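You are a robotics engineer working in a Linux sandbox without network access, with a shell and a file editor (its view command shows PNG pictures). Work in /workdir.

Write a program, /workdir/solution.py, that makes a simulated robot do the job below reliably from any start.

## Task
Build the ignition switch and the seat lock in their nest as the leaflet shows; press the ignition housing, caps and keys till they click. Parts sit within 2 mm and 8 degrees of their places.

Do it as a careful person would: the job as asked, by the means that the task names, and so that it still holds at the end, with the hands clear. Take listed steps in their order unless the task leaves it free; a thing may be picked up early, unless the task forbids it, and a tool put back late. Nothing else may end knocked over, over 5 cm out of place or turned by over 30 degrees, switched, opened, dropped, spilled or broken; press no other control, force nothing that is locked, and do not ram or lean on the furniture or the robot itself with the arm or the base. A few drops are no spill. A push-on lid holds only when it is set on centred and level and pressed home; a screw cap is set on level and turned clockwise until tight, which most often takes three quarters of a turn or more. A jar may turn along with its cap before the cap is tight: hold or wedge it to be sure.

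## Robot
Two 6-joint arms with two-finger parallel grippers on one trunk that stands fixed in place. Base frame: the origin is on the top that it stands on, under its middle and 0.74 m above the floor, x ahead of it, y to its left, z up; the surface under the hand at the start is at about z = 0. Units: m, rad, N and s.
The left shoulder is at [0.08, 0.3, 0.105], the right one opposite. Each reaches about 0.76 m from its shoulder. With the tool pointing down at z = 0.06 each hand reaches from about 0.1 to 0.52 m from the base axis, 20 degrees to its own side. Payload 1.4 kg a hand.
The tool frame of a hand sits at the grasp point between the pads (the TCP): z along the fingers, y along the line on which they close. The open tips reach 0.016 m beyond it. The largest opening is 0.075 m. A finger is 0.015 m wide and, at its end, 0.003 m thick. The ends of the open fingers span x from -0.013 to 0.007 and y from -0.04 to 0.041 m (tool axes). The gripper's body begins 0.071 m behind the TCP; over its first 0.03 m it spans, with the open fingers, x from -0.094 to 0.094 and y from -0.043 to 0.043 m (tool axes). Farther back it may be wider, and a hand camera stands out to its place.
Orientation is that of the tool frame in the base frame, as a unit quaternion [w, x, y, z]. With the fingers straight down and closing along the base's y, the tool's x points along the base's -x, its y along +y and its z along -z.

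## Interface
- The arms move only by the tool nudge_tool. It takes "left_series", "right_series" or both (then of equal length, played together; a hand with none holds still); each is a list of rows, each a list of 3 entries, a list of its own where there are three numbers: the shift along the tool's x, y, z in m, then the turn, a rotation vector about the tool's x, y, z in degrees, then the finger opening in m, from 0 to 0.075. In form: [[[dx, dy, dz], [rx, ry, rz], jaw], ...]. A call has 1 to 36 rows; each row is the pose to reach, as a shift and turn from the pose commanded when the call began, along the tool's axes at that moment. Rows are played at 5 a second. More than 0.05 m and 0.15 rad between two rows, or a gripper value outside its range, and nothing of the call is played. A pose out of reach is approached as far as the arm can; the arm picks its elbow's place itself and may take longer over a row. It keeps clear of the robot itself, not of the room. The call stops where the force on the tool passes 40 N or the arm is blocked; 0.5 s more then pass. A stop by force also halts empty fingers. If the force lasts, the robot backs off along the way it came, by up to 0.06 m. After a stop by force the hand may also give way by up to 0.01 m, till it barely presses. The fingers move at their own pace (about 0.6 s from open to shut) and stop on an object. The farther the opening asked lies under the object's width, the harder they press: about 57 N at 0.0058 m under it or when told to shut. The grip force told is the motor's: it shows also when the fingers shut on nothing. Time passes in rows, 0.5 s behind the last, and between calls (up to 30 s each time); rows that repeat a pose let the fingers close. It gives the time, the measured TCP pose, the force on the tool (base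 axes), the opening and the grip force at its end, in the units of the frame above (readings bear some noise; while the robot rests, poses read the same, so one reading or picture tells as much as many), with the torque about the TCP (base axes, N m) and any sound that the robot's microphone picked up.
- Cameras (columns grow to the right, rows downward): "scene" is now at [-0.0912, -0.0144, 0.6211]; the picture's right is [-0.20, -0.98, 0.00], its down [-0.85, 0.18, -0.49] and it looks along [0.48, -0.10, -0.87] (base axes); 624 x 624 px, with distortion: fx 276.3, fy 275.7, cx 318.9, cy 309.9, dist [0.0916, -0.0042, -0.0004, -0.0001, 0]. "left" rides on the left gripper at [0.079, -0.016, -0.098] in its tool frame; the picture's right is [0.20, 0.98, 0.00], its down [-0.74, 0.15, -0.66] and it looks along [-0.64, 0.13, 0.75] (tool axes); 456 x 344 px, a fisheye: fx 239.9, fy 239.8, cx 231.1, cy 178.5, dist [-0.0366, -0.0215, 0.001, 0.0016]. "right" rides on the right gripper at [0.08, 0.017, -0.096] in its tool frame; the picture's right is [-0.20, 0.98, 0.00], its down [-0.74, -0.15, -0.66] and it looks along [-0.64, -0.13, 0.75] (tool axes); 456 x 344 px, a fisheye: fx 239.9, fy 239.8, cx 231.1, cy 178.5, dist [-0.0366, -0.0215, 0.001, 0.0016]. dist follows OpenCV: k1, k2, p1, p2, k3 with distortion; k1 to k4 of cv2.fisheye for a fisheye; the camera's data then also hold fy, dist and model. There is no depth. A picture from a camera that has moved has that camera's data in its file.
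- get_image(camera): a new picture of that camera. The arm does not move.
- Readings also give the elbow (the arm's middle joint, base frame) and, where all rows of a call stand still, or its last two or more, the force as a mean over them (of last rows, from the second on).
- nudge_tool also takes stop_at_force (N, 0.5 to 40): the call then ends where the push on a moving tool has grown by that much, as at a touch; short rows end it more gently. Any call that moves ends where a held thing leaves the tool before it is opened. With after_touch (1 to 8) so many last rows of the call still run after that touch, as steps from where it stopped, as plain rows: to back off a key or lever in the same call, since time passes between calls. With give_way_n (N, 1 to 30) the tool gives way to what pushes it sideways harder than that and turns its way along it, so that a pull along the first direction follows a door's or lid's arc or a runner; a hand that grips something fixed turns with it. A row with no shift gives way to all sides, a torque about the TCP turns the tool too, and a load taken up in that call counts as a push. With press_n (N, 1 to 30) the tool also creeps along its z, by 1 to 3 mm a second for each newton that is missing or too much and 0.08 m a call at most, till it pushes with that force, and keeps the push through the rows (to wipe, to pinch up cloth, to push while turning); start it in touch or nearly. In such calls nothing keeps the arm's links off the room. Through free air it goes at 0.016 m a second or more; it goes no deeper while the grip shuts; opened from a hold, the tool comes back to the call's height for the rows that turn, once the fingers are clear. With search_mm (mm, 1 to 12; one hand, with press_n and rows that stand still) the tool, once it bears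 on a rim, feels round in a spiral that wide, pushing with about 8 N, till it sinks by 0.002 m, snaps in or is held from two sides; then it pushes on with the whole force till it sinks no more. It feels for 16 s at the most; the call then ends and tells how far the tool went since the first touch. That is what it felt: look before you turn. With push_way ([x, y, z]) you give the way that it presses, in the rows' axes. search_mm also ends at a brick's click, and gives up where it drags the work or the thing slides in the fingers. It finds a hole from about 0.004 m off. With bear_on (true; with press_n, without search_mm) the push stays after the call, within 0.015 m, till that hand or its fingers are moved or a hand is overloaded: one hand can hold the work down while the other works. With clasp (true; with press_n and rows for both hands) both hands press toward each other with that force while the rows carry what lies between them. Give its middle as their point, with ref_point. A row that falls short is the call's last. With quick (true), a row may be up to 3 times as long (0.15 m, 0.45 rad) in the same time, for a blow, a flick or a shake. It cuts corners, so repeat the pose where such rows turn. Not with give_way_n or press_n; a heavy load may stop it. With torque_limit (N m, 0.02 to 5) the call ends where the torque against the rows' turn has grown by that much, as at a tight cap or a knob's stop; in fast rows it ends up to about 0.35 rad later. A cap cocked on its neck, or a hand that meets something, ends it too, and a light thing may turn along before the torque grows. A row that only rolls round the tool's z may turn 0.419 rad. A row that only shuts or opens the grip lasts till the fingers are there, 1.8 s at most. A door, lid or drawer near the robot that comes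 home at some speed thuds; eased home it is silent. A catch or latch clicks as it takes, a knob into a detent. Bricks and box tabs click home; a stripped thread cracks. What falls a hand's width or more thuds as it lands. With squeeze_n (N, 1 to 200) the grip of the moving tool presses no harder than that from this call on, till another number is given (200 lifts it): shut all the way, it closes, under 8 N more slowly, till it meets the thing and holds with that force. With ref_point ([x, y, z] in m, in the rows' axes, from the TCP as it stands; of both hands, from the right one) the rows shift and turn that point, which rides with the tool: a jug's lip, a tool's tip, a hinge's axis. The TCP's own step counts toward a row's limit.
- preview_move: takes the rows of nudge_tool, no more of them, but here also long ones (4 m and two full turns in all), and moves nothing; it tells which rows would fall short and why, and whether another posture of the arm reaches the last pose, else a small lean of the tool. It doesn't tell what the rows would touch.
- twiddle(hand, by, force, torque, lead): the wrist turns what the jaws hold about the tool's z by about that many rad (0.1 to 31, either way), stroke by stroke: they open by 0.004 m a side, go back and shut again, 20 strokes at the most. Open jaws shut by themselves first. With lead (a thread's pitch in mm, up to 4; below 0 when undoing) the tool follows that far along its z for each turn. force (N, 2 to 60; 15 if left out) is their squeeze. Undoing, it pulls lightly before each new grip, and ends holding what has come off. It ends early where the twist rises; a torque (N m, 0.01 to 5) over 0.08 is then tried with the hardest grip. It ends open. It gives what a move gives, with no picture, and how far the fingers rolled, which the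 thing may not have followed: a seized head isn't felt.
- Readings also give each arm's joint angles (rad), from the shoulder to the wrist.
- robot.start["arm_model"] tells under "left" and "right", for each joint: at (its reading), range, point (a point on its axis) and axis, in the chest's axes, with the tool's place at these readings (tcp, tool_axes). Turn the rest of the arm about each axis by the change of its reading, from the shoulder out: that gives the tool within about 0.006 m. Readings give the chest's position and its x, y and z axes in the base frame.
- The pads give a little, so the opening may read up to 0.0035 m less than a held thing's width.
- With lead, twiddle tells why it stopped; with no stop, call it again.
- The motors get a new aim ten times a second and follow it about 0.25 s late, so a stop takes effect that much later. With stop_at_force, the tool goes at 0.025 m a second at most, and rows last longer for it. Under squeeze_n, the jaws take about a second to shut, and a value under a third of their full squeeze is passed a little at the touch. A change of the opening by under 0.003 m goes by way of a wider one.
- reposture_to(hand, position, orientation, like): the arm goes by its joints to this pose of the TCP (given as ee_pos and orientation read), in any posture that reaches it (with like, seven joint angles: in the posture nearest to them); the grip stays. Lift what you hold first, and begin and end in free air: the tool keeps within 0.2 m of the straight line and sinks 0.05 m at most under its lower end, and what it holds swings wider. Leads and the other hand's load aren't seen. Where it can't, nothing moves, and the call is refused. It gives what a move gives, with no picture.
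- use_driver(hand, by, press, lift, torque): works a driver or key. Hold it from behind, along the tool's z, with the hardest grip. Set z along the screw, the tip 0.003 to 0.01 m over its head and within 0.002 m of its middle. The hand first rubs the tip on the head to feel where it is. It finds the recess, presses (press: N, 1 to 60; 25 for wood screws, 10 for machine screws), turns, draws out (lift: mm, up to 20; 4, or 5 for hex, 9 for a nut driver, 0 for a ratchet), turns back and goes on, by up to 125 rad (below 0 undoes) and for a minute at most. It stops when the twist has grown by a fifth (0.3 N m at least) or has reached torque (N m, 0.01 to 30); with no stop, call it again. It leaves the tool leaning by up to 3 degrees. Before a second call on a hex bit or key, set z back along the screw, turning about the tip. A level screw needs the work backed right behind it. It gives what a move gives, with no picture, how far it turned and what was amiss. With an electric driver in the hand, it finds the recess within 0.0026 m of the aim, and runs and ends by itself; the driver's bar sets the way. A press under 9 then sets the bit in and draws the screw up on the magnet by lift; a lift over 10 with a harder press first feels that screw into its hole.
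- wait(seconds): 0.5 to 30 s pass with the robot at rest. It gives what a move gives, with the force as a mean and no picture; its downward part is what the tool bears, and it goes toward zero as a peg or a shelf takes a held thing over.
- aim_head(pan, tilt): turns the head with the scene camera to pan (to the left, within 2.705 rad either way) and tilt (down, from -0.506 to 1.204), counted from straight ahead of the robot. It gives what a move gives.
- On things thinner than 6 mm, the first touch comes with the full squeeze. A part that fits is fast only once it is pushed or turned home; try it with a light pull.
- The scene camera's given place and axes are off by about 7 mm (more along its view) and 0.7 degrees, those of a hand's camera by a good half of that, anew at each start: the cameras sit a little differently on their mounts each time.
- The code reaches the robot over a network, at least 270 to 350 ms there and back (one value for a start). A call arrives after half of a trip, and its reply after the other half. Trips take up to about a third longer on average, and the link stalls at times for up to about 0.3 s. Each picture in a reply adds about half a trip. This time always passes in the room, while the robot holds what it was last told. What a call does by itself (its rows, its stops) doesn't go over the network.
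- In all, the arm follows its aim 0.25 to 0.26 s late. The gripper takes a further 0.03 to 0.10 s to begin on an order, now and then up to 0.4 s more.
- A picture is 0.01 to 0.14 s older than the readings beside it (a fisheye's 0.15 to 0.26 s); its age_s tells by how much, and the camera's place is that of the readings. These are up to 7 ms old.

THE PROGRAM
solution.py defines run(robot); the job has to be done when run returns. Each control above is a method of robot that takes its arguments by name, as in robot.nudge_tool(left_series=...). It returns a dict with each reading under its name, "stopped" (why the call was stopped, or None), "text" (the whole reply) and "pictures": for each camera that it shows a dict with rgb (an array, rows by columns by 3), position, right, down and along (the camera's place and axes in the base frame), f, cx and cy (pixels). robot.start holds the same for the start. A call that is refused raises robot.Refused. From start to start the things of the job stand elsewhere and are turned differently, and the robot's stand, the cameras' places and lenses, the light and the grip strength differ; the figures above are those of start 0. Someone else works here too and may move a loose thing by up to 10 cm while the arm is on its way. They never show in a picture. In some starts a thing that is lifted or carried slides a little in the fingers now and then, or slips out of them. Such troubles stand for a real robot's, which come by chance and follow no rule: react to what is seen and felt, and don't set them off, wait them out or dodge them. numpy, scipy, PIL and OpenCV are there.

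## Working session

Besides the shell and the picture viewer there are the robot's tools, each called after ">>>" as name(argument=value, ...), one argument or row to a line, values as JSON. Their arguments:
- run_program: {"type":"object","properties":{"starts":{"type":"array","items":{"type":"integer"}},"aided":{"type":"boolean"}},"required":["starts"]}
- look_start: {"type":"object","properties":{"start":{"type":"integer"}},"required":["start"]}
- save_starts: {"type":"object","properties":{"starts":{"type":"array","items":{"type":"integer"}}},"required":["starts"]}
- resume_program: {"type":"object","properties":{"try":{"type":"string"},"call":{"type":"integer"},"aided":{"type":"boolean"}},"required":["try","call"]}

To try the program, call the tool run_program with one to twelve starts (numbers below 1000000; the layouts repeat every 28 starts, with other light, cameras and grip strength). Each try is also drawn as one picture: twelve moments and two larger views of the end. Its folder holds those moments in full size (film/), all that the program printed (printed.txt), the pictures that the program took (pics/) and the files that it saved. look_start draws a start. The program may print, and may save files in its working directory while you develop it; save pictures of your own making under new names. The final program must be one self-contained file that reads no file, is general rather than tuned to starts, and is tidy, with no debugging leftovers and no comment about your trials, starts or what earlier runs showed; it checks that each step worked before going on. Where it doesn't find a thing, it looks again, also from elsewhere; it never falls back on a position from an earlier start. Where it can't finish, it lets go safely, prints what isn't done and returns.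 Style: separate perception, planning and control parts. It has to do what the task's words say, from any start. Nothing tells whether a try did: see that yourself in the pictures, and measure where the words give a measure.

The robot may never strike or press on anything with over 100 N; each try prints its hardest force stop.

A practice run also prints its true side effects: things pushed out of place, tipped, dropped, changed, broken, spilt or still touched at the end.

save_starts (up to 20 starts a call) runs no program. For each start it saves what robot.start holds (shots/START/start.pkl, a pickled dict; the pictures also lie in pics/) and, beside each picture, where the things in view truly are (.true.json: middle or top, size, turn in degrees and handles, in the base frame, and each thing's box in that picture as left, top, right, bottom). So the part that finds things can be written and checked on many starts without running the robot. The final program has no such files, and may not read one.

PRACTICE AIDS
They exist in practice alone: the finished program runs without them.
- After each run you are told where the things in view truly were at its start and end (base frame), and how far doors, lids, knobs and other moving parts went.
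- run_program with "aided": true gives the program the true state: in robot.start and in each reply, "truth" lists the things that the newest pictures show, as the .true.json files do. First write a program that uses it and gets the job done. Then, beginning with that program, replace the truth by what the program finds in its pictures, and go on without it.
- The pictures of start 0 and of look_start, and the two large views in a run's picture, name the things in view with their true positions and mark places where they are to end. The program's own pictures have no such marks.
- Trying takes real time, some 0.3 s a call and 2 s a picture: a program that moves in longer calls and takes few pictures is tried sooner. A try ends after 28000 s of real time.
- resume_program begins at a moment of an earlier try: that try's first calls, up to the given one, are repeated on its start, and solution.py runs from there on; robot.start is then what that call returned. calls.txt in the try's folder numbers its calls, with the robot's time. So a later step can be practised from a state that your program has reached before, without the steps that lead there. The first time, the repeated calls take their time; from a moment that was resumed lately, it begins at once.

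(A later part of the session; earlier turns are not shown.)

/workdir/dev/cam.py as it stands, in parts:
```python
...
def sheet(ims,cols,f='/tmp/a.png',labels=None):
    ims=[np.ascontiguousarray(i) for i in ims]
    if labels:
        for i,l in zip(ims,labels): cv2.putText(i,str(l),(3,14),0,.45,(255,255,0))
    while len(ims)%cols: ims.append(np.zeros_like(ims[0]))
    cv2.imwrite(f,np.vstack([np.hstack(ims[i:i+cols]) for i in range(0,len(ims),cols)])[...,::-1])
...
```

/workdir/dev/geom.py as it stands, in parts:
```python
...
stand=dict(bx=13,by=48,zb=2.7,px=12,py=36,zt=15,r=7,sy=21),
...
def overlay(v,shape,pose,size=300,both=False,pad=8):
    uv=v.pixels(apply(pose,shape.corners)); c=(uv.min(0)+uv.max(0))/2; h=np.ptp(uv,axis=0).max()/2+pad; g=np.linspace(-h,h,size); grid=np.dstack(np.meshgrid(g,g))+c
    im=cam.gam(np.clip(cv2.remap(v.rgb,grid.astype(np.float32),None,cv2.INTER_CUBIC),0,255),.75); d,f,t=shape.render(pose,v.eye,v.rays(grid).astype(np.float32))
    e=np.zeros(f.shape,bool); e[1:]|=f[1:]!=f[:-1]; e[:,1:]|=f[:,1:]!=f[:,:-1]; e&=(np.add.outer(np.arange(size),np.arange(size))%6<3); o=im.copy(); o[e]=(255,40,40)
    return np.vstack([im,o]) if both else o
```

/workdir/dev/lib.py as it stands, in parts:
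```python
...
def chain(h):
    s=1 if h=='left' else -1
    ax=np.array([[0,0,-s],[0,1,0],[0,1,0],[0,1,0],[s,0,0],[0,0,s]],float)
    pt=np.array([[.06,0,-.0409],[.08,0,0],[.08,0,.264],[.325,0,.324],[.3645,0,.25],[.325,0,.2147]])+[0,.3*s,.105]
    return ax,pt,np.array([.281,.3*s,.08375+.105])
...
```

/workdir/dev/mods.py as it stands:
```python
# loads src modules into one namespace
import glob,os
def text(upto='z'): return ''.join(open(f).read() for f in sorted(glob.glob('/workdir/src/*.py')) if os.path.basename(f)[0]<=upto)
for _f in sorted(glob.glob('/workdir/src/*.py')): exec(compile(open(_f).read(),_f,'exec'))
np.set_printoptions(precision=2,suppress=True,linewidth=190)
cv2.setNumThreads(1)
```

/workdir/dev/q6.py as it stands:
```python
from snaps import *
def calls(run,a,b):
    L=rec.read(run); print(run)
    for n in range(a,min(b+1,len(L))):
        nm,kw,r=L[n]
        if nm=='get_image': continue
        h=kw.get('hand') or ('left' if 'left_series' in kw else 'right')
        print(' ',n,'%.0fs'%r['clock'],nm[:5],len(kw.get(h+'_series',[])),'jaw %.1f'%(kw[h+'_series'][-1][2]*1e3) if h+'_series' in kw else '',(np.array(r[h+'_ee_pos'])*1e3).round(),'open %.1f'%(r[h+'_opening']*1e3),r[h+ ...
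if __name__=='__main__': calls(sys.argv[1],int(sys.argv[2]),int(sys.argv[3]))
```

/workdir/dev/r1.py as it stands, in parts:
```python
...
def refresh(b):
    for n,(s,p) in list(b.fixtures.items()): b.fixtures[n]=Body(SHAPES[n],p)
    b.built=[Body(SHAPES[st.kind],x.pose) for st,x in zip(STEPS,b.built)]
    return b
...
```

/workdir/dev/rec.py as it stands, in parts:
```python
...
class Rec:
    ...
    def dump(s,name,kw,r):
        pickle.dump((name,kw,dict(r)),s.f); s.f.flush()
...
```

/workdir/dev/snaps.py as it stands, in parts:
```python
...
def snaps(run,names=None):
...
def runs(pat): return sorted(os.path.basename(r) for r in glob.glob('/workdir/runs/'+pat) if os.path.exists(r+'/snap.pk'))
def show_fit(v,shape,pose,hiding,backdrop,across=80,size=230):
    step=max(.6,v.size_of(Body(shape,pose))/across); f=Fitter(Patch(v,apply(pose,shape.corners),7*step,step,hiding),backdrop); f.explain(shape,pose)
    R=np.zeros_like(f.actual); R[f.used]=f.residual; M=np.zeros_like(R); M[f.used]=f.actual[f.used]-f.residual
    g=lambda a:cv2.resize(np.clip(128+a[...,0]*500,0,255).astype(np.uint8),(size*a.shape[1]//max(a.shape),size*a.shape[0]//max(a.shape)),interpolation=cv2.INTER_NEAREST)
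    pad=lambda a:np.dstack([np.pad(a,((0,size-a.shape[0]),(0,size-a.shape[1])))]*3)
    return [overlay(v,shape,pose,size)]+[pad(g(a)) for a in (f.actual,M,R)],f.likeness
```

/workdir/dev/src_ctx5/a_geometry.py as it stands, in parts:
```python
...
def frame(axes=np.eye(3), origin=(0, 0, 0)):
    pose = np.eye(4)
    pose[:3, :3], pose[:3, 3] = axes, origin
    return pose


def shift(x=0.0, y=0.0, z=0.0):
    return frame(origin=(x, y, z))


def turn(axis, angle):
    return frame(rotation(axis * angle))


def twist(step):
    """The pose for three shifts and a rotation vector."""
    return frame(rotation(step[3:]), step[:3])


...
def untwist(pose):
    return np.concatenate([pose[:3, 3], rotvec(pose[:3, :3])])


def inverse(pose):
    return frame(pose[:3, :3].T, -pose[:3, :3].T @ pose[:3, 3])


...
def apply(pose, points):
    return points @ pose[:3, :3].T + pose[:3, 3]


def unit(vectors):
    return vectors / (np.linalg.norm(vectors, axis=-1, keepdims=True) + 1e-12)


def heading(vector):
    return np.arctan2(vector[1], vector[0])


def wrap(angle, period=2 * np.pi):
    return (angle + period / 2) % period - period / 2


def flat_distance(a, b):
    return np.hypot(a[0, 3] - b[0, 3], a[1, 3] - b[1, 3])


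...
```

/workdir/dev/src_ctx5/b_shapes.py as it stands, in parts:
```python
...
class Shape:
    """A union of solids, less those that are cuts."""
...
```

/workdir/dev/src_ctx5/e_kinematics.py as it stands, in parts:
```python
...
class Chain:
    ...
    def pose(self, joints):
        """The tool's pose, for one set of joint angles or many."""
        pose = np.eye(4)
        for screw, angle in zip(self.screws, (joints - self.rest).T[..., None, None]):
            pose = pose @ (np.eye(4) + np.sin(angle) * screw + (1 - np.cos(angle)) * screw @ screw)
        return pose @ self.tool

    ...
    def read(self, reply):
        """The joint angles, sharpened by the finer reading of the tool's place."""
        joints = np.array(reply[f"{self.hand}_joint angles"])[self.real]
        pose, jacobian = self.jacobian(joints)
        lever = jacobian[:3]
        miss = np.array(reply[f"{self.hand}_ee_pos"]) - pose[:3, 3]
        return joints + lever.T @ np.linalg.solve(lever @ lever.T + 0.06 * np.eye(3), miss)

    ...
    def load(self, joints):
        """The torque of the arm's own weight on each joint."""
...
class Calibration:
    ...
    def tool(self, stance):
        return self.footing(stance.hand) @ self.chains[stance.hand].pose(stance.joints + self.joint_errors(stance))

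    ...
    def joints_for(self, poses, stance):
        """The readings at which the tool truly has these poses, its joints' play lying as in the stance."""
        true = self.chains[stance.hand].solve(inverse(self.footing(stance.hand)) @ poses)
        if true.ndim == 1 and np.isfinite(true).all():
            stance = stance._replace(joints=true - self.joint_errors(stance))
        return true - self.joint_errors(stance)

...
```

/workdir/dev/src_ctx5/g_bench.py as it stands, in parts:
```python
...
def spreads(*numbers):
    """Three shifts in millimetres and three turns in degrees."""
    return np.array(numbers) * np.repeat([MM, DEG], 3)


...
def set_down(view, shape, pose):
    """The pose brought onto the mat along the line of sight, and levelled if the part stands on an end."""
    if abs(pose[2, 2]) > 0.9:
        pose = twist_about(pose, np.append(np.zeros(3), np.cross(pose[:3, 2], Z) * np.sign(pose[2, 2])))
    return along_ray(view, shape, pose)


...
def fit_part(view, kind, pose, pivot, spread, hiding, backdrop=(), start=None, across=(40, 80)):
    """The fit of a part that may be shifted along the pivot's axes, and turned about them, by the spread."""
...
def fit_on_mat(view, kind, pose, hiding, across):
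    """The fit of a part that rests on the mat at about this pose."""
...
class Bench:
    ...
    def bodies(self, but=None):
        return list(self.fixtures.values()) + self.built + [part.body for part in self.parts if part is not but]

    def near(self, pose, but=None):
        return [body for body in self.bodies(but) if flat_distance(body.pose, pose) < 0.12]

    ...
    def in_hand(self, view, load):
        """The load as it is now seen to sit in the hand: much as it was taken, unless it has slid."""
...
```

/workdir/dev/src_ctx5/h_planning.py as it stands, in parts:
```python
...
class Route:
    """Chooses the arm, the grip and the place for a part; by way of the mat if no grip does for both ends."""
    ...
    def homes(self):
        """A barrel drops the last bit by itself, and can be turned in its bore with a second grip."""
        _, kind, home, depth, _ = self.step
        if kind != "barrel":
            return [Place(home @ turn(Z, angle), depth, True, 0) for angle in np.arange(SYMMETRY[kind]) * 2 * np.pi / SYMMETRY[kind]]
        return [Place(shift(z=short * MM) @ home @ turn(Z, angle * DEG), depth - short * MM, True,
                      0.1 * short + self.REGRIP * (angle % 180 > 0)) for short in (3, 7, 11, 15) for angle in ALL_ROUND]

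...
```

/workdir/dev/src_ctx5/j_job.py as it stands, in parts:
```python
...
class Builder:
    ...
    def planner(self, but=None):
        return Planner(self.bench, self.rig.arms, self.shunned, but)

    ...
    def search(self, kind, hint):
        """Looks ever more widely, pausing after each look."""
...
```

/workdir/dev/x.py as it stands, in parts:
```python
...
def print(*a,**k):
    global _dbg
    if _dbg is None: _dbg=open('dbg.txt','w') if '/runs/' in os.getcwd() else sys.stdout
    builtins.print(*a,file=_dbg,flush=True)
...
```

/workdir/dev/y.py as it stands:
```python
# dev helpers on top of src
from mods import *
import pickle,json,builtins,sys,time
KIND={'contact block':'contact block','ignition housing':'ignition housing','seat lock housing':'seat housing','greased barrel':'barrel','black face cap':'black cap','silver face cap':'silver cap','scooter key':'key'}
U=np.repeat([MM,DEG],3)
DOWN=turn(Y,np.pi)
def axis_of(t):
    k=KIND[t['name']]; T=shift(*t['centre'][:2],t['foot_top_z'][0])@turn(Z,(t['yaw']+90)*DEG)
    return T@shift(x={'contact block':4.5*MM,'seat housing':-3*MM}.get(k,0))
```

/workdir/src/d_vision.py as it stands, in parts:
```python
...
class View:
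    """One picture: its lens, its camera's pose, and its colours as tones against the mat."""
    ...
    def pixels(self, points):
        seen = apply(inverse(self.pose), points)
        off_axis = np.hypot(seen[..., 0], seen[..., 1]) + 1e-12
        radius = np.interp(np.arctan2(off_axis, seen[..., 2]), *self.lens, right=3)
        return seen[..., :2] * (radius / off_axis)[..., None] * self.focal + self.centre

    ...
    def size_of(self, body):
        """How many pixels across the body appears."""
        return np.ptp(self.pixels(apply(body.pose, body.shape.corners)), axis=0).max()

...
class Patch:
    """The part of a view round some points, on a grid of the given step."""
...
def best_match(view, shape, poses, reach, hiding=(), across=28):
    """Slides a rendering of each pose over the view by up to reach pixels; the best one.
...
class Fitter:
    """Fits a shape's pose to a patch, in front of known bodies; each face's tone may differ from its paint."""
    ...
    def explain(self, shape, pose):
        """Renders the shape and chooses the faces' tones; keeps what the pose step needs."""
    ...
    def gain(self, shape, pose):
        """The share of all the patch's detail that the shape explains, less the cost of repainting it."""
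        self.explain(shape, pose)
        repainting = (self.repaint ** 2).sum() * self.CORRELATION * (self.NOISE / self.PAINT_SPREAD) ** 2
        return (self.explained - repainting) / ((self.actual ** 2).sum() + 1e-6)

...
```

View /tmp/a.png

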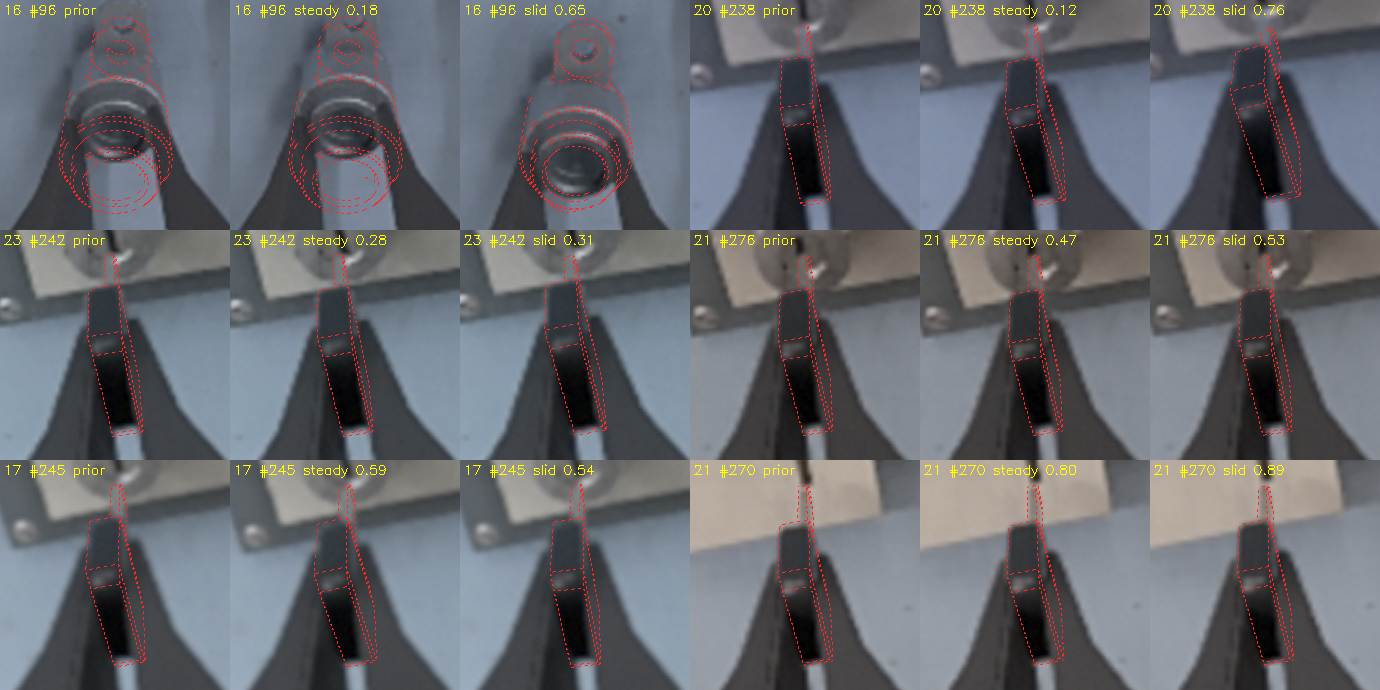

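```bash
cd /workdir/dev; cat > k9.py <<'E'
import re,glob,numpy as np
for f in sorted(glob.glob('/workdir/runs/015_*/dbg.txt')):
    cur=[];name=''
    def flush():
        if len(cur)>1:
            a=np.array(cur); d=a[1:,1:4]-a[0,1:4]
            if np.abs(d[:,2]).max()>2.4 or np.abs(d[:,0]).max()>3.6: print(f[18:-8],name,' '.join('#%d(%.1f %.1f)'%(r[0],r[1],r[3]) for r in a))
    for l in open(f):
        if l.startswith('  opening') or l.startswith('=='): flush(); cur=[]
        if l.startswith('=='): name=l[3:20]
        m=re.search(r'in hand #(\d+).* T \[(.*)\]',l)
        if m: cur.append([int(m[1]),*map(float,m[2].split())])
    flush()
E
python k9.py; python q6.py 015_start16 90 98; python q6.py 015_start16 118 130;  python q6.py 015_start26 44 62 | cut -c1-150
```

```text
start0 ignition housing  #108(4.2 10.3) #110(2.3 7.6) #114(2.6 8.1)
start0 seat lock housing #130(-4.2 17.4) #132(-2.8 14.8) #136(-2.9 14.6)
start16 ignition housing  #96(-0.9 31.4) #98(-1.1 30.4) #102(-1.9 28.8) #104(-2.4 30.3) #108(-2.7 30.2)
start17 ignition housing  #71(0.4 13.4) #73(1.4 10.8) #77(1.7 11.5)
start20 seat lock housing #86(-4.9 13.6) #88(-3.2 13.6) #92(-2.0 15.1) #96(-1.2 15.9)
start27 contact block cal #55(-1.8 16.3) #57(0.7 13.6) #61(0.7 14.2)
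015_start16
  90 285s nudge 5 jaw 40.0 [ 77. 100.  55.] open 39.8 0.1 [-0.2, -1.1, 0.5]  
  91 287s nudge 5 jaw 40.0 [ 77. 101.  55.] open 39.8 0.1 [-0.7, -1.3, 1.1]  
  93 290s nudge 5 jaw 40.0 [ 78. 102.  28.] open 39.8 0.0 [-0.5, 1.1, 1.4]  
  94 292s nudge 2 jaw 0.0 [ 78. 102.  28.] open 26.6 50.0 [0.3, -0.6, -0.7]  
  95 294s nudge 5 jaw 0.0 [ 79. 102.  66.] open 19.3 50.3 [-0.5, 0.6, -1.9]  
  97 298s nudge 13 jaw 0.0 [292.  -7.  77.] open 19.3 50.2 [-0.3, 1.2, -0.1]  
015_start16
  118 342s nudge 5 jaw 34.0 [ 273. -350.   50.] open 34.5 0.0 [0.7, 1.1, 1.1]  
  120 345s nudge 4 jaw 34.0 [ 272. -350.   29.] open 34.5 0.0 [0.0, 0.8, 2.2]  
  121 346s nudge 2 jaw 0.0 [ 272. -351.   29.] open 26.9 50.6 [0.4, 0.7, 2.9]  
  122 348s nudge 2 jaw 38.9 [ 272. -350.   29.] open 38.9 0.0 [0.3, -0.5, 0.5]  
  123 350s nudge 5 jaw 38.9 [ 272. -351.   76.] open 38.9 0.0 [0.3, -0.5, -1.4]  
  124 352s nudge 8 jaw 40.0 [ 270. -351.   77.] open 40.1 0.1 [0.9, -0.3, 1.0]  
  126 357s nudge 2 jaw 34.0 [ 269. -351.   77.] open 33.8 0.1 [1.6, -0.5, 1.0]  
  127 359s nudge 5 jaw 34.0 [ 273. -351.   51.] open 33.8 0.1 [0.4, 0.7, 0.5]  
  128 361s nudge 5 jaw 34.0 [ 275. -352.   52.] open 33.8 0.0 [0.8, 0.3, 1.2]  
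  130 364s nudge 4 jaw 34.0 [ 273. -351.   31.] open 33.8 0.0 [-0.1, 0.6, 1.5]  
015_start26
  44 173s nudge 5 jaw 51.0 [370. 112.  41.] open 51.2 0.1 [-0.6, 0.0, 0.8]  
  46 175s nudge 4 jaw 51.0 [369. 113.  23.] open 51.2 0.1 [0.0, -0.6, 1.1]  
  47 177s nudge 2 jaw 0.0 [369. 113.  22.] open 37.6 50.5 [1.6, -0.9, 3.8]  
  48 179s nudge 5 jaw 0.0 [371. 112.  60.] open 37.6 49.6 [-2.5, 0.3, -2.0]  
  50 186s nudge 13 jaw 0.0 [147. 150.  39.] open 37.6 50.3 [0.4, -0.5, 0.3]  
  52 189s nudge 5 jaw 0.0 [147. 148.  31.] open 18.5 50.2 [0.5, 0.2, 6.6]  
  53 191s nudge 5 jaw 0.0 [148. 149.  31.] open 18.5 50.5 [0.7, -0.2, 7.5]  
  54 193s nudge 5 jaw 0.0 [149. 149.  31.] open 18.5 50.0 [1.0, 0.5, 9.8]  
  55 195s nudge 5 jaw 0.0 [150. 149.  73.] open 18.5 50.0 [0.1, -0.6, -1.7]  
  56 197s nudge 2 jaw 75.0 [119. 156.  74.] open 74.8 0.1 [1.1, -1.3, 0.2]  
  58 216s nudge 22 jaw 48.0 [141. 153.  64.] open 47.8 0.1 [-0.1, 1.0, 1.4]  
  60 232s nudge 2 jaw 42.0 [141. 153.  62.] open 41.7 0.1 [-0.5, -0.7, 1.1]  
  61 234s nudge 5 jaw 42.0 [142. 154.  39.] open 41.7 0.1 [-0.8, 0.8, 0.9]  
  62 236s nudge 5 jaw 42.0 [140. 154.  41.] open 41.7 0.1 [-0.5, -0.8, 1.7]  
```

```bash
cd /workdir/dev; cat > k8.py <<'E'
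from snaps import *
import mods
ims=[];lab=[]
for s,n in eval(sys.argv[1]):
  for name,b,v,a in snaps('015_start%d'%s,['in_hand']):
    if v.n!=n: continue
    l=a[0]; sh=SHAPES[l.kind]; P=v.tool@l.held
    o,lk=show_fit(v,sh,P,v.fingers,b.near(P),size=200); o2,lk2=show_fit(v,sh,P,[],b.near(P)+v.fingers,size=200)
    ims+=o+o2[1:]; lab+=['%d #%d'%(s,n),'%.2f'%lk,'','','%.2f'%lk2,'','']
cam.sheet(ims,7,labels=lab)
E
OMP_NUM_THREADS=1 python k8.py "[(20,238),(23,242),(21,276)]"
```

```text
(no output)
```

View /tmp/a.png

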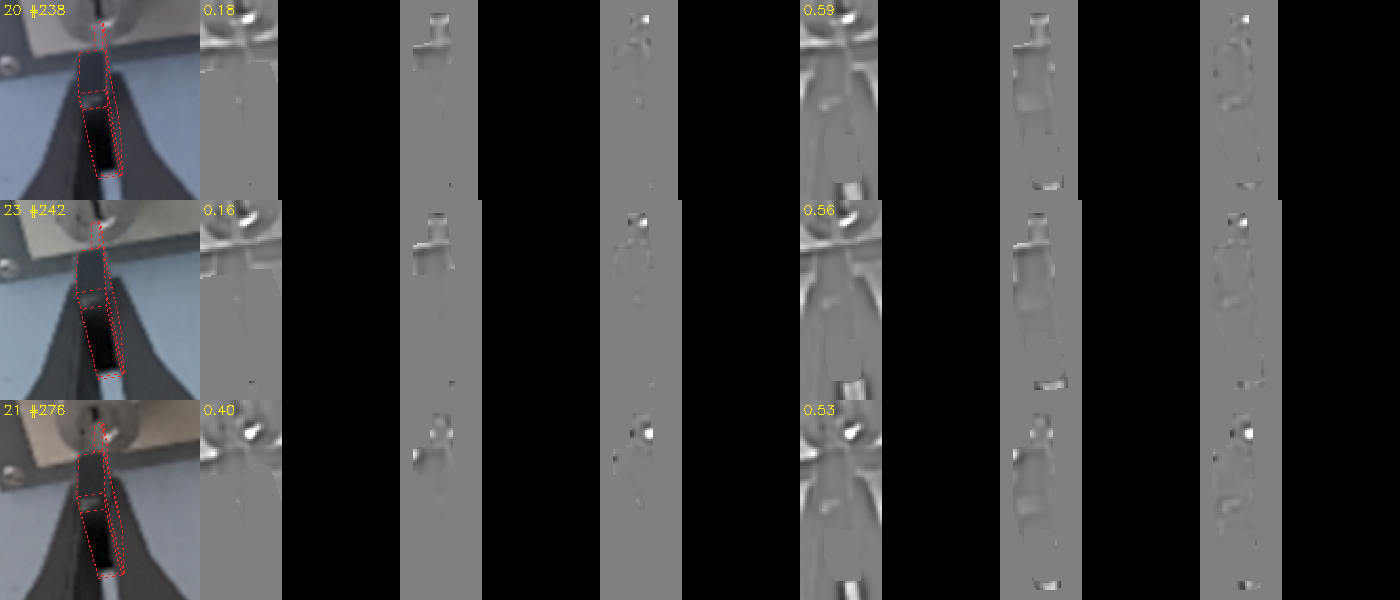

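```bash
cd /workdir/dev; cat > k10.py <<'E'
from snaps import *
import multiprocessing as mp
k='seat housing'; sh=SHAPES[k]
def one(run):
  out=[];seen=set()
  for name,b,v,a in snaps(run,['examine','pinpoint']):
    T=[t for t in v.truth if t[0]==k and t[2]<5]
    if not T or v.n in seen: continue
    P=T[0][1]; spot=a[0] if name=='examine' else a[0].spot
    if np.linalg.norm(spot-P[:2,3])>.025 or P[2,3]>.003: continue
    seen.add(v.n)
    hid=v.fingers+[x for x in b.bodies() if flat_distance(x.pose,P)>.02]
    P=best_match(v,sh,[P],12,hid,across=50).pose
    fits=[]
    for Q in (P,P@turn(Z,np.pi)):
        Q=set_down(v,sh,Q); fits.append(fit_part(v,k,Q,frame(origin=apply(Q,sh.middle)),spreads(4,4,1.5,.5,.5,8),hid))
    step=max(.7,v.size_of(Body(sh,P))/50); J=Fitter(Patch(v,np.vstack([apply(f.pose,sh.corners) for f in fits]),5*step,step,hid))
    g=[J.gain(sh,f.pose) for f in fits]
    ang=wrap(heading(v.eye-P[:3,3])-heading(P[:,0]))/DEG
    out.append((abs(ang),run[9:],v.n,g[0],g[0]-g[1],fits[0].likeness))
  return out
with mp.Pool(2) as P: R=sum(P.map(one,runs('015*'),1),[])
print(' | '.join('%.0f s%s g%.2f d%+.3f'%(r[0],r[1],r[3],r[4]) for r in sorted(R)))
E
OMP_NUM_THREADS=1 python k10.py
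```

```text
14 s14 g0.67 d+0.107 | 17 s21 g0.68 d+0.016 | 18 s27 g0.66 d+0.031 | 24 s9 g0.72 d+0.034 | 27 s17 g0.67 d+0.051 | 28 s9 g0.69 d+0.030 | 33 s9 g0.73 d+0.041 | 48 s17 g0.62 d+0.027 | 55 s12 g0.71 d+0.030 | 57 s27 g0.68 d+0.266 | 57 s14 g0.72 d+0.032 | 57 s27 g0.71 d+0.106 | 70 s12 g0.61 d+0.028 | 71 s12 g0.70 d+0.038 | 74 s26 g0.74 d+0.001 | 76 s14 g0.67 d+0.038 | 78 s14 g0.67 d+0.024 | 78 s14 g0.70 d+0.028 | 79 s14 g0.70 d+0.016 | 86 s16 g0.68 d+0.319 | 89 s16 g0.80 d+0.215 | 100 s21 g0.74 d+0.040 | 101 s21 g0.67 d+0.050 | 111 s23 g0.78 d+0.003 | 120 s23 g0.72 d+0.006 | 127 s16 g0.73 d+0.065 | 128 s19 g0.62 d+0.039 | 128 s23 g0.69 d+0.008 | 131 s19 g0.77 d+0.029 | 131 s0 g0.56 d+0.036 | 133 s16 g0.71 d+0.061 | 141 s23 g0.80 d+0.008 | 143 s20 g0.62 d+0.012 | 144 s20 g0.64 d+0.012 | 145 s20 g0.72 d+0.011 | 148 s0 g0.69 d+0.003 | 150 s0 g0.76 d-0.005 | 150 s17 g0.77 d+0.013 | 152 s17 g0.84 d+0.001 | 153 s17 g0.80 d-0.002 | 153 s17 g0.73 d+0.009 | 153 s17 g0.74 d-0.004 | 155 s14 g0.69 d+0.009 | 157 s14 g0.66 d-0.005 | 158 s23 g0.70 d+0.016 | 165 s14 g0.51 d-0.002 | 166 s14 g0.52 d-0.026 | 169 s14 g0.72 d-0.002 | 169 s14 g0.70 d-0.007 | 169 s14 g0.70 d+0.000 | 173 s19 g0.64 d-0.006
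```

```bash
cd /workdir/dev; cat > k11.py <<'E'
from snaps import *
k='seat housing'; sh=SHAPES[k]; ims=[]; lab=[]
for run,angs in (('015_start21',(17,)),('015_start26',(74,)),('015_start23',(111,)),('015_start14',(166,))):
  for name,b,v,a in snaps(run,['examine','pinpoint']):
    T=[t for t in v.truth if t[0]==k and t[2]<5]
    if not T: continue
    P=T[0][1]; spot=a[0] if name=='examine' else a[0].spot
    if np.linalg.norm(spot-P[:2,3])>.025: continue
    hid=v.fingers+[x for x in b.bodies() if flat_distance(x.pose,P)>.02]
    P=best_match(v,sh,[P],12,hid,across=50).pose; ang=abs(wrap(heading(v.eye-P[:3,3])-heading(P[:,0]))/DEG)
    if abs(ang-angs[0])>.6: continue
    Q=set_down(v,sh,P); f=fit_part(v,k,Q,frame(origin=apply(Q,sh.middle)),spreads(4,4,1.5,.5,.5,8),hid)
    o,l=show_fit(v,sh,f.pose,hid,[],size=250); ims+=[overlay(v,sh,f.pose,250,True)[:250]]+o; lab+=['%s %.0f'%(run[9:],ang),'%.2f'%l,'','','']; break
cam.sheet(ims,5,labels=lab)
E
OMP_NUM_THREADS=1 python k11.py
```

```text
(no output)
```

View /tmp/a.png

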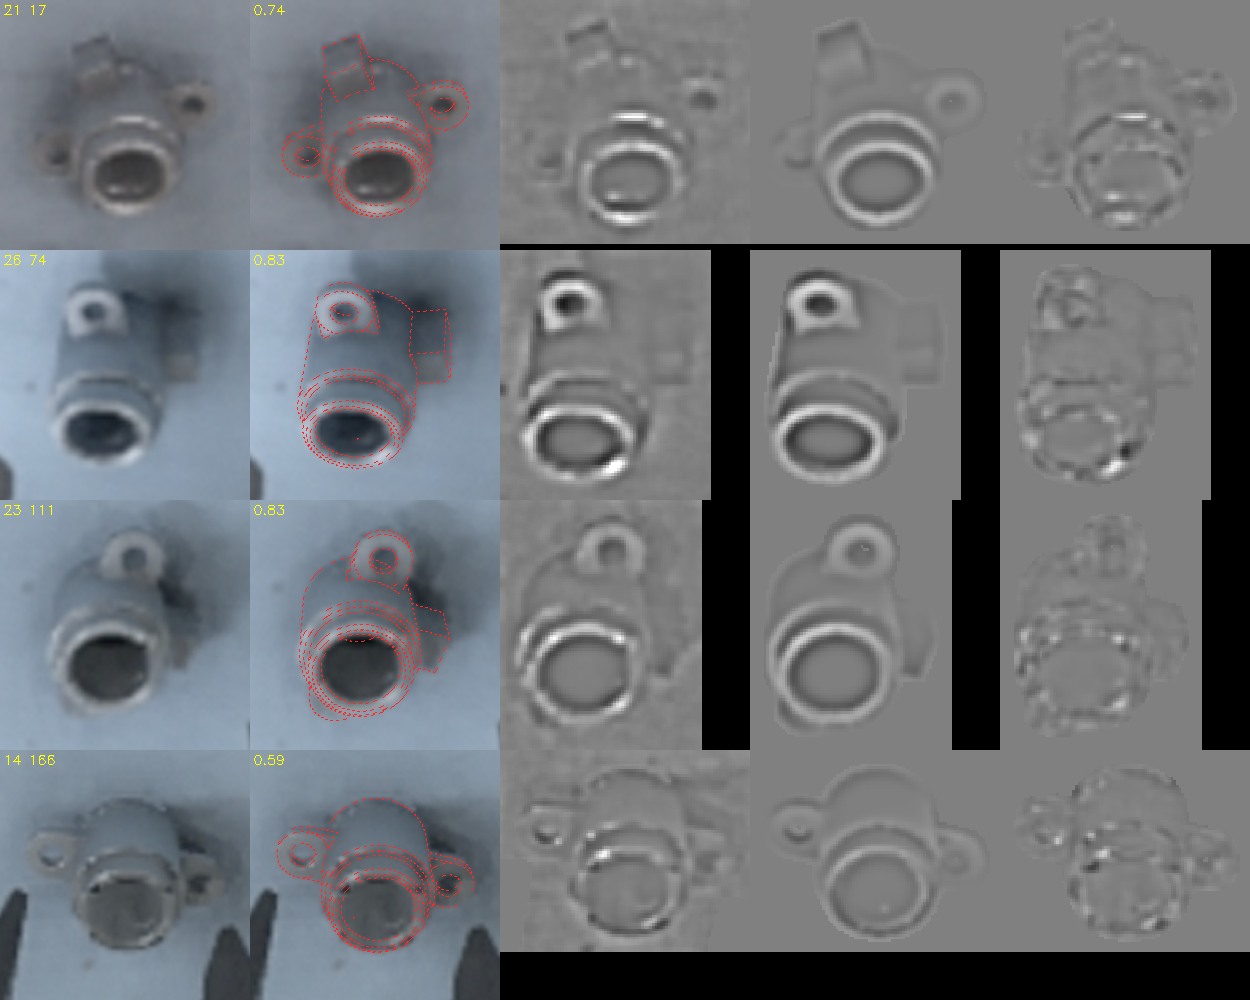

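```bash
cd /workdir/dev; cat > k10.py <<'E'
from snaps import *
import multiprocessing as mp
k='seat housing'; sh=SHAPES[k]; body=Shape(sh.solids[:-1]); LUG=Shape(sh.solids[-1:])
def one(run):
  out=[];seen=set()
  for name,b,v,a in snaps(run,['examine','pinpoint','in_hand']):
    T=[t for t in v.truth if t[0]==k and t[2]<8]
    if not T or v.n in seen: continue
    P=T[0][1]; back=[]
    if name=='in_hand':
        if a[0].kind!=k: continue
        Q=v.tool@b.in_hand(v,a[0]).held; hid=v.fingers; back=b.near(Q)
        if Q[:3,0]@P[:3,0]<0: Q=Q@turn(Z,np.pi)
    else:
        spot=a[0] if name=='examine' else a[0].spot
        if np.linalg.norm(spot-P[:2,3])>.025 or P[2,3]>.003: continue
        hid=v.fingers+[x for x in b.bodies() if flat_distance(x.pose,P)>.02]
        Q=set_down(v,sh,best_match(v,sh,[P],12,hid,across=50).pose); Q=fit_part(v,k,Q,frame(origin=apply(Q,sh.middle)),spreads(4,4,1.5,.5,.5,8),hid).pose
    seen.add(v.n); r=[]
    for H in (Q,Q@turn(Z,np.pi)):
        step=max(.7,v.size_of(Body(sh,Q))/50); J=Fitter(Patch(v,apply(H,sh.corners),5*step,step,hid),back+[Body(body,H)]); J.explain(LUG,H)
        r+=[J.likeness,(J.body*J.patch.valid).sum(),J.explained]
    out.append((abs(wrap(heading(v.eye-Q[:3,3])-heading(Q[:,0]))/DEG),name[0],*r))
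  return out
with mp.Pool(2) as P: R=sum(P.map(one,runs('015*'),1),[])
pickle.dump(R,open('/tmp/lug.pkl','wb'))
print(' | '.join('%.0f%s %.2f/%d %.2f/%d'%(r[0],r[1],r[2],r[3],r[5],r[6]) for r in sorted(R)))
E
OMP_NUM_THREADS=1 python k10.py
```

```text
1i 0.46/142 0.00/0 | 1i 0.68/131 0.00/0 | 1i 0.75/131 0.00/0 | 1i 0.47/132 0.00/0 | 1i 0.70/131 0.00/0 | 1i 0.54/132 0.00/0 | 1i 0.87/138 0.00/0 | 1i 0.89/138 0.00/0 | 2i 0.79/131 0.00/0 | 2i 0.89/139 0.00/0 | 2i 0.80/128 0.00/0 | 2i 0.88/139 0.00/0 | 2i 0.87/139 0.00/0 | 2i 0.90/138 0.00/0 | 2i 0.91/138 0.00/0 | 2i 0.80/136 0.00/0 | 4i 0.83/135 0.00/0 | 15p 0.78/141 0.00/0 | 17e 0.69/173 0.00/0 | 18e 0.72/161 0.00/0 | 23e 0.75/139 0.09/9 | 27i 0.80/186 0.00/0 | 27p 0.74/174 -0.08/3 | 27i 0.86/186 0.00/0 | 28i 0.91/188 0.15/0 | 28p 0.74/177 0.30/3 | 28i 0.80/187 0.00/0 | 33e 0.83/143 0.06/37 | 50e 0.86/181 0.48/55 | 54e 0.81/205 0.26/90 | 55e 0.73/194 0.36/80 | 57e 0.88/192 0.26/100 | 57p 0.91/191 0.24/92 | 70p 0.79/169 0.20/120 | 70e 0.83/164 0.24/122 | 71i 0.87/151 0.29/7 | 71i 0.84/145 0.01/5 | 72i 0.94/145 0.33/9 | 74e 0.66/196 0.42/150 | 75e 0.50/143 0.27/119 | 77e 0.48/138 0.50/120 | 78e 0.55/139 0.52/122 | 78e 0.44/138 0.44/121 | 87p 0.88/141 0.39/141 | 89e 0.92/134 0.47/135 | 100i 0.85/53 -0.85/64 | 101i 0.83/53 -1.31/65 | 101i 0.83/52 -0.78/64 | 101i 0.70/52 -2.07/65 | 101e 0.69/131 0.34/145 | 101p 0.75/136 0.34/153 | 110e 0.64/114 0.29/153 | 119e 0.45/107 0.40/183 | 127e 0.67/91 0.41/211 | 128p 0.60/87 0.45/221 | 128i 0.54/0 -3.38/176 | 128i 0.34/0 0.39/175 | 129i 0.85/0 0.05/170 | 129i 0.84/0 0.10/184 | 129p 0.69/78 0.48/223 | 129i 0.61/0 -1.53/180 | 129i 0.84/0 0.01/161 | 129i 0.59/0 0.25/187 | 130i 0.28/0 -3.32/196 | 131e 0.69/86 0.74/243 | 132e 0.65/82 0.41/226 | 132p 0.75/65 0.56/229 | 134i 0.15/0 -0.43/213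 | 135i 0.09/0 0.60/195 | 136i 0.60/0 -1.36/185 | 139i 0.00/0 -0.39/231 | 140e 0.38/36 0.27/238 | 141p 0.13/26 0.52/227 | 144e 0.46/17 0.47/200 | 144e 0.65/18 0.42/195 | 147p 0.58/13 0.62/180 | 149e 0.51/19 0.75/168 | 150i 0.00/0 -1.38/177 | 151i 0.00/0 -1.43/179 | 151e 0.66/11 0.74/160 | 151i 0.45/0 -2.03/184 | 152i 0.00/0 0.21/176 | 152i 0.50/0 -2.22/185 | 153p 0.34/4 0.69/172 | 153e 0.32/8 0.71/164 | 153i 0.52/0 -0.30/185 | 153p 0.24/3 0.73/174 | 154p -0.34/4 0.79/169 | 156e 0.33/5 0.61/147 | 157e 0.18/2 0.63/151 | 158e 0.63/3 0.67/145 | 164p 0.00/0 0.73/147 | 164p 0.00/0 0.74/146 | 168e 0.00/0 0.71/130 | 168e 0.00/0 0.73/132 | 168e 0.00/0 0.76/128 | 175e 0.00/0 0.74/139
```

```bash
cd /workdir/dev; cat > k12.py <<'E'
from snaps import *
import multiprocessing as mp, mods
from r1 import refresh
ex=Fitter.explain; L=[0]
def e2(s,*a): ex(s,*a); L[0]=np.sqrt(max(0,s.explained)/(s.used.sum()+1))
Fitter.explain=e2
def one(run):
  out=[]
  for name,b,v,a in snaps(run,['pinpoint']):
    p=a[0]; refresh(b)
    if p.fixture or abs(p.pose[2,2])<.9: continue
    if not any(t[0]==p.kind and np.linalg.norm(t[3][:2]-p.spot)<.01 for t in v.truth): continue
    hid=v.fingers+b.near(p.pose,p)
    for d in (0,.045,-.045):
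        P=shift(*(d*unit(v.tool[:3,1]*(1,1,0))))@p.pose
        if d and any(np.linalg.norm(t[3][:2]-P[:2,3])<.04 for t in v.truth): continue
        f=fit_on_mat(v,p.kind,best_match(v,SHAPES[p.kind],[P],8,hid,across=60).pose,hid,(40,80))
        if f.visible>.5: out.append((p.kind,d==0,f.likeness,L[0]))
  return out
with mp.Pool(2) as P: R=sum(P.map(one,runs('015*'),1),[])
for k in STOCK:
  for real in (True,False):
    a=np.array([r[2:] for r in R if r[0]==k and r[1]==real])
    if len(a): print(k,real,len(a),'like',np.percentile(a[:,0],[0,50,90,100]).round(2),'contrast',np.percentile(a[:,1]*100,[0,50,90,100]).round(1))
E
OMP_NUM_THREADS=1 python k12.py
```

```text
contact block True 29 like [0.72 0.9  0.92 0.94] contrast [2.3 4.5 8.1 8.2]
contact block False 52 like [0.01 0.05 0.14 0.37] contrast [0.1 0.2 0.6 1.1]
ignition housing True 11 like [0.66 0.74 0.81 0.85] contrast [3.3 6.  7.4 8.8]
ignition housing False 21 like [-0.27 -0.09  0.13  0.19] contrast [0.  0.  0.6 1.9]
seat housing True 17 like [0.57 0.73 0.81 0.88] contrast [2.9 4.4 5.5 5.8]
seat housing False 32 like [-0.4  -0.15 -0.01  0.13] contrast [0.  0.  0.  0.7]
barrel True 19 like [0.8  0.89 0.91 0.92] contrast [3.5 4.7 5.6 6.1]
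barrel False 32 like [-0.06  0.09  0.29  0.35] contrast [0.  0.2 1.2 2.3]
black cap True 8 like [0.73 0.77 0.82 0.89] contrast [1.2 2.1 2.6 2.8]
black cap False 16 like [0.01 0.04 0.09 0.17] contrast [0.1 0.2 0.3 0.4]
silver cap True 10 like [0.4  0.6  0.7  0.78] contrast [3.7 7.6 9.  9.7]
silver cap False 16 like [-0.38 -0.22  0.09  0.15] contrast [0.  0.  0.4 1.2]
```

```bash
cd /workdir/dev; cat > k13.py <<'E'
from snaps import *
import w
B,nest,n=pickle.load(open('../runs/015_start9/c209.pkl','rb'))
for name,b,v,a in snaps('015_start9',['in_hand']):
    if v.n==218: break
arm=[x for x in B.rig.arms if x.hand==v.stance.hand][0]; arm.stance=v.stance
for held in (a[0].held,b.in_hand(v,a[0]).held,a[0].held@twist(np.array([0,0,0,0,2,0])*U)):
  print(untwist(held@DOWN)/U)
  for pl in Route(B.planner(),STEPS[7]).homes():
    for lift in (0,.03,.042):
        T=shift(z=lift)@pl.pose@inverse(held); j=arm.calibration.joints_for(T,arm.stance); print('  ',lift,j,np.minimum(j-arm.chain.low,arm.chain.high-j).min().round(3))
print(arm.chain.low,arm.chain.high)
E
OMP_NUM_THREADS=1 python k13.py | grep -v nan | head -30; sed -n '/== seat lock barrel/,$p' ../runs/015_start19/dbg.txt | grep -v sight | cut -c1-150 | head -24; grep -m3 survey ../runs/015_start19/dbg.txt
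```

```text
HOOK in_hand AttributeError("'NoneType' object has no attribute 'truth'")
[ 0.8295  0.0174 51.9148 -0.0354 -0.1111 -0.2895]
   0 [0.8565 0.6366 1.1502 1.3312 1.5343 0.9072] 0.205
   0.03 [0.8557 0.6497 1.0093 1.4587 1.5343 0.9065] 0.077
   0.042 [0.8554 0.6616 0.9413 1.5147 1.5343 0.9062] 0.021
   0 [ 1.0405  0.4137  1.4883  1.2111  1.5391 -2.0527] 0.007
   0.03 [ 1.0395  0.4097  1.375   1.3283  1.5391 -2.0537] 0.006
   0.042 [ 1.0391  0.4122  1.3238  1.3769  1.5391 -2.0541] 0.005
[-1.8035  0.0093 51.4924 -0.0506 -0.7193 -0.4105]
   0 [0.8571 0.6379 1.1516 1.3357 1.5262 0.9098] 0.2
   0.03 [0.8563 0.6506 1.0114 1.4629 1.5262 0.909 ] 0.073
   0.042 [0.856  0.6622 0.9438 1.5187 1.5262 0.9087] 0.017
   0 [ 1.0398  0.4131  1.4927  1.2018  1.5484 -2.0513] 0.008
   0.03 [ 1.0388  0.4087  1.38    1.3188  1.5484 -2.0523] 0.007
   0.042 [ 1.0384  0.411   1.3291  1.3673  1.5484 -2.0526] 0.007
[ 0.8295  0.0174 51.9148 -0.0304  1.8889 -0.2901]
   0 [0.8702 0.6062 1.1934 1.2959 1.5614 0.921 ] 0.24
   0.03 [0.8694 0.6168 1.057  1.4214 1.5614 0.9202] 0.114
   0.042 [0.869  0.6272 0.9921 1.4759 1.5614 0.9199] 0.06
   0 [ 1.0231  0.4337  1.4541  1.2434  1.5087 -2.0707] -0.011
   0.03 [ 1.0221  0.4315  1.3384  1.3613  1.5087 -2.0716] -0.012
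   0.042 [ 1.0217  0.4348  1.2859  1.4103  1.5087 -2.072 ] -0.013
[-2.5831 -1.5359  0.0349 -1.5359  0.0349 -2.0595] [3.0194 2.0595 3.0543 1.5359 3.1067 2.0595]
== seat lock barrel call 124 311s
 look at [ 19. 330.] 311s
survey ['nest', 'leaflet', 'barrel stand', 'key holder'] 2 []
survey ['nest', 'leaflet', 'barrel stand', 'key holder'] 2 []
 look at [ 30. 375.] 318s
 look at [ 30. 225.] 326s
 look at [-120.  375.] 330s
 look at [180. 375.] 333s
 look at [-120.  225.] 338s
  examine #139 [-175.  192.] d 83 barrel 0.89 silver 0.27 black  0.08 {err [-1.9  1.7  0.3] yaw -1 tilt 0/0}
!! seat lock barrel: no grip on the barrel can be reached; trying again
 look at [-176.  200.] 342s
 look at [-176.  200.] 342s
survey ['nest', 'leaflet', 'barrel stand', 'key holder'] 2 []
survey ['nest', 'leaflet', 'barrel stand', 'key holder'] 2 []
 look at [-120.  225.] 350s
 look at [-170.  200.] 358s
 look at [-270.  225.] 358s
 look at [-120.   75.] 358s
 look at [-270.   75.] 364s
  [148 377s]  {'right hand out of reach, approached as far as the arm can': "row 32 (row 32: the arm would meet the robot's body; short by 0.023 m and
!! seat lock barrel: the right arm fell short; trying again
 look at [-176.  200.] 377s
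survey ['nest', 'leaflet', 'barrel stand', 'key holder'] 2 []
survey ['nest', 'leaflet', 'barrel stand', 'key holder'] 1 [[-100, -113], [-130, -332], [-152, 25], [125, -57], [-83, 57]]
survey ['nest', 'leaflet', 'barrel stand', 'key holder'] 2 [[-100, -113], [-130, -330], [-152, 25], [125, -57], [-83, 57], [17, 322]]
survey ['nest', 'leaflet', 'barrel stand', 'key holder'] 2 []
```

```bash
cd /workdir/dev; cat > k14.py <<'E'
from snaps import *
import w,mods
L=rec.read('015_start19')
for n in (0,139):
    print(n,[(t['name'][:9],np.array(t['centre'][:2]).round(3).tolist()) for t in L[n][2].get('truth',[]) if t['name'] in KIND])
B,nest,n=pickle.load(open('../runs/015_start19/c124.pkl','rb')); print(inverse(nest)[:3,3],[a.foot for a in B.rig.arms],[a.rest for a in B.rig.arms])
sc=[(i,r['pictures']['scene']) for i,(nm,kw,r) in enumerate(L[:140]) if 'scene' in r.get('pictures',{})]
ims=[]
for i,p in sc[:2]:
    v=View(p); v.pose=B.rig.calibration.stand@v.pose; im=np.ascontiguousarray(cam.gam(p['rgb'])); u=v.pixels(np.array([-.175,.192,.017])); cv2.circle(im,tuple(u.astype(int)),12,(255,0,0)); ims.append(im[60:520])
cam.sheet(ims,2)
E
OMP_NUM_THREADS=1 python k14.py
```

```text
0 [('contact b', [0.213, 0.036]), ('seat lock', [0.409, 0.089]), ('greased b', [0.317, 0.475]), ('ignition ', [0.206, 0.201]), ('black fac', [0.15, 0.176]), ('silver fa', [0.165, -0.179]), ('scooter k', [0.333, -0.081]), ('scooter k', [0.333, -0.123])]
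139 [('contact b', [0.294, 0.18]), ('seat lock', [0.301, 0.106]), ('greased b', [0.298, 0.18]), ('greased b', [0.124, 0.346]), ('ignition ', [0.298, 0.18]), ('black fac', [0.15, 0.176]), ('silver fa', [0.165, -0.179]), ('scooter k', [0.333, -0.081]), ('scooter k', [0.333, -0.123])]
[0.298 0.148 0.   ] [array([-0.2349,  0.1541,  0.    ]), array([-0.233 , -0.4483,  0.    ])] [array([-0.8672, -0.1029,  1.9416,  1.2934,  1.5691, -0.028 ]), array([-0.1704, -0.0929,  1.9426,  1.2875,  1.5995,  0.0121])]
```

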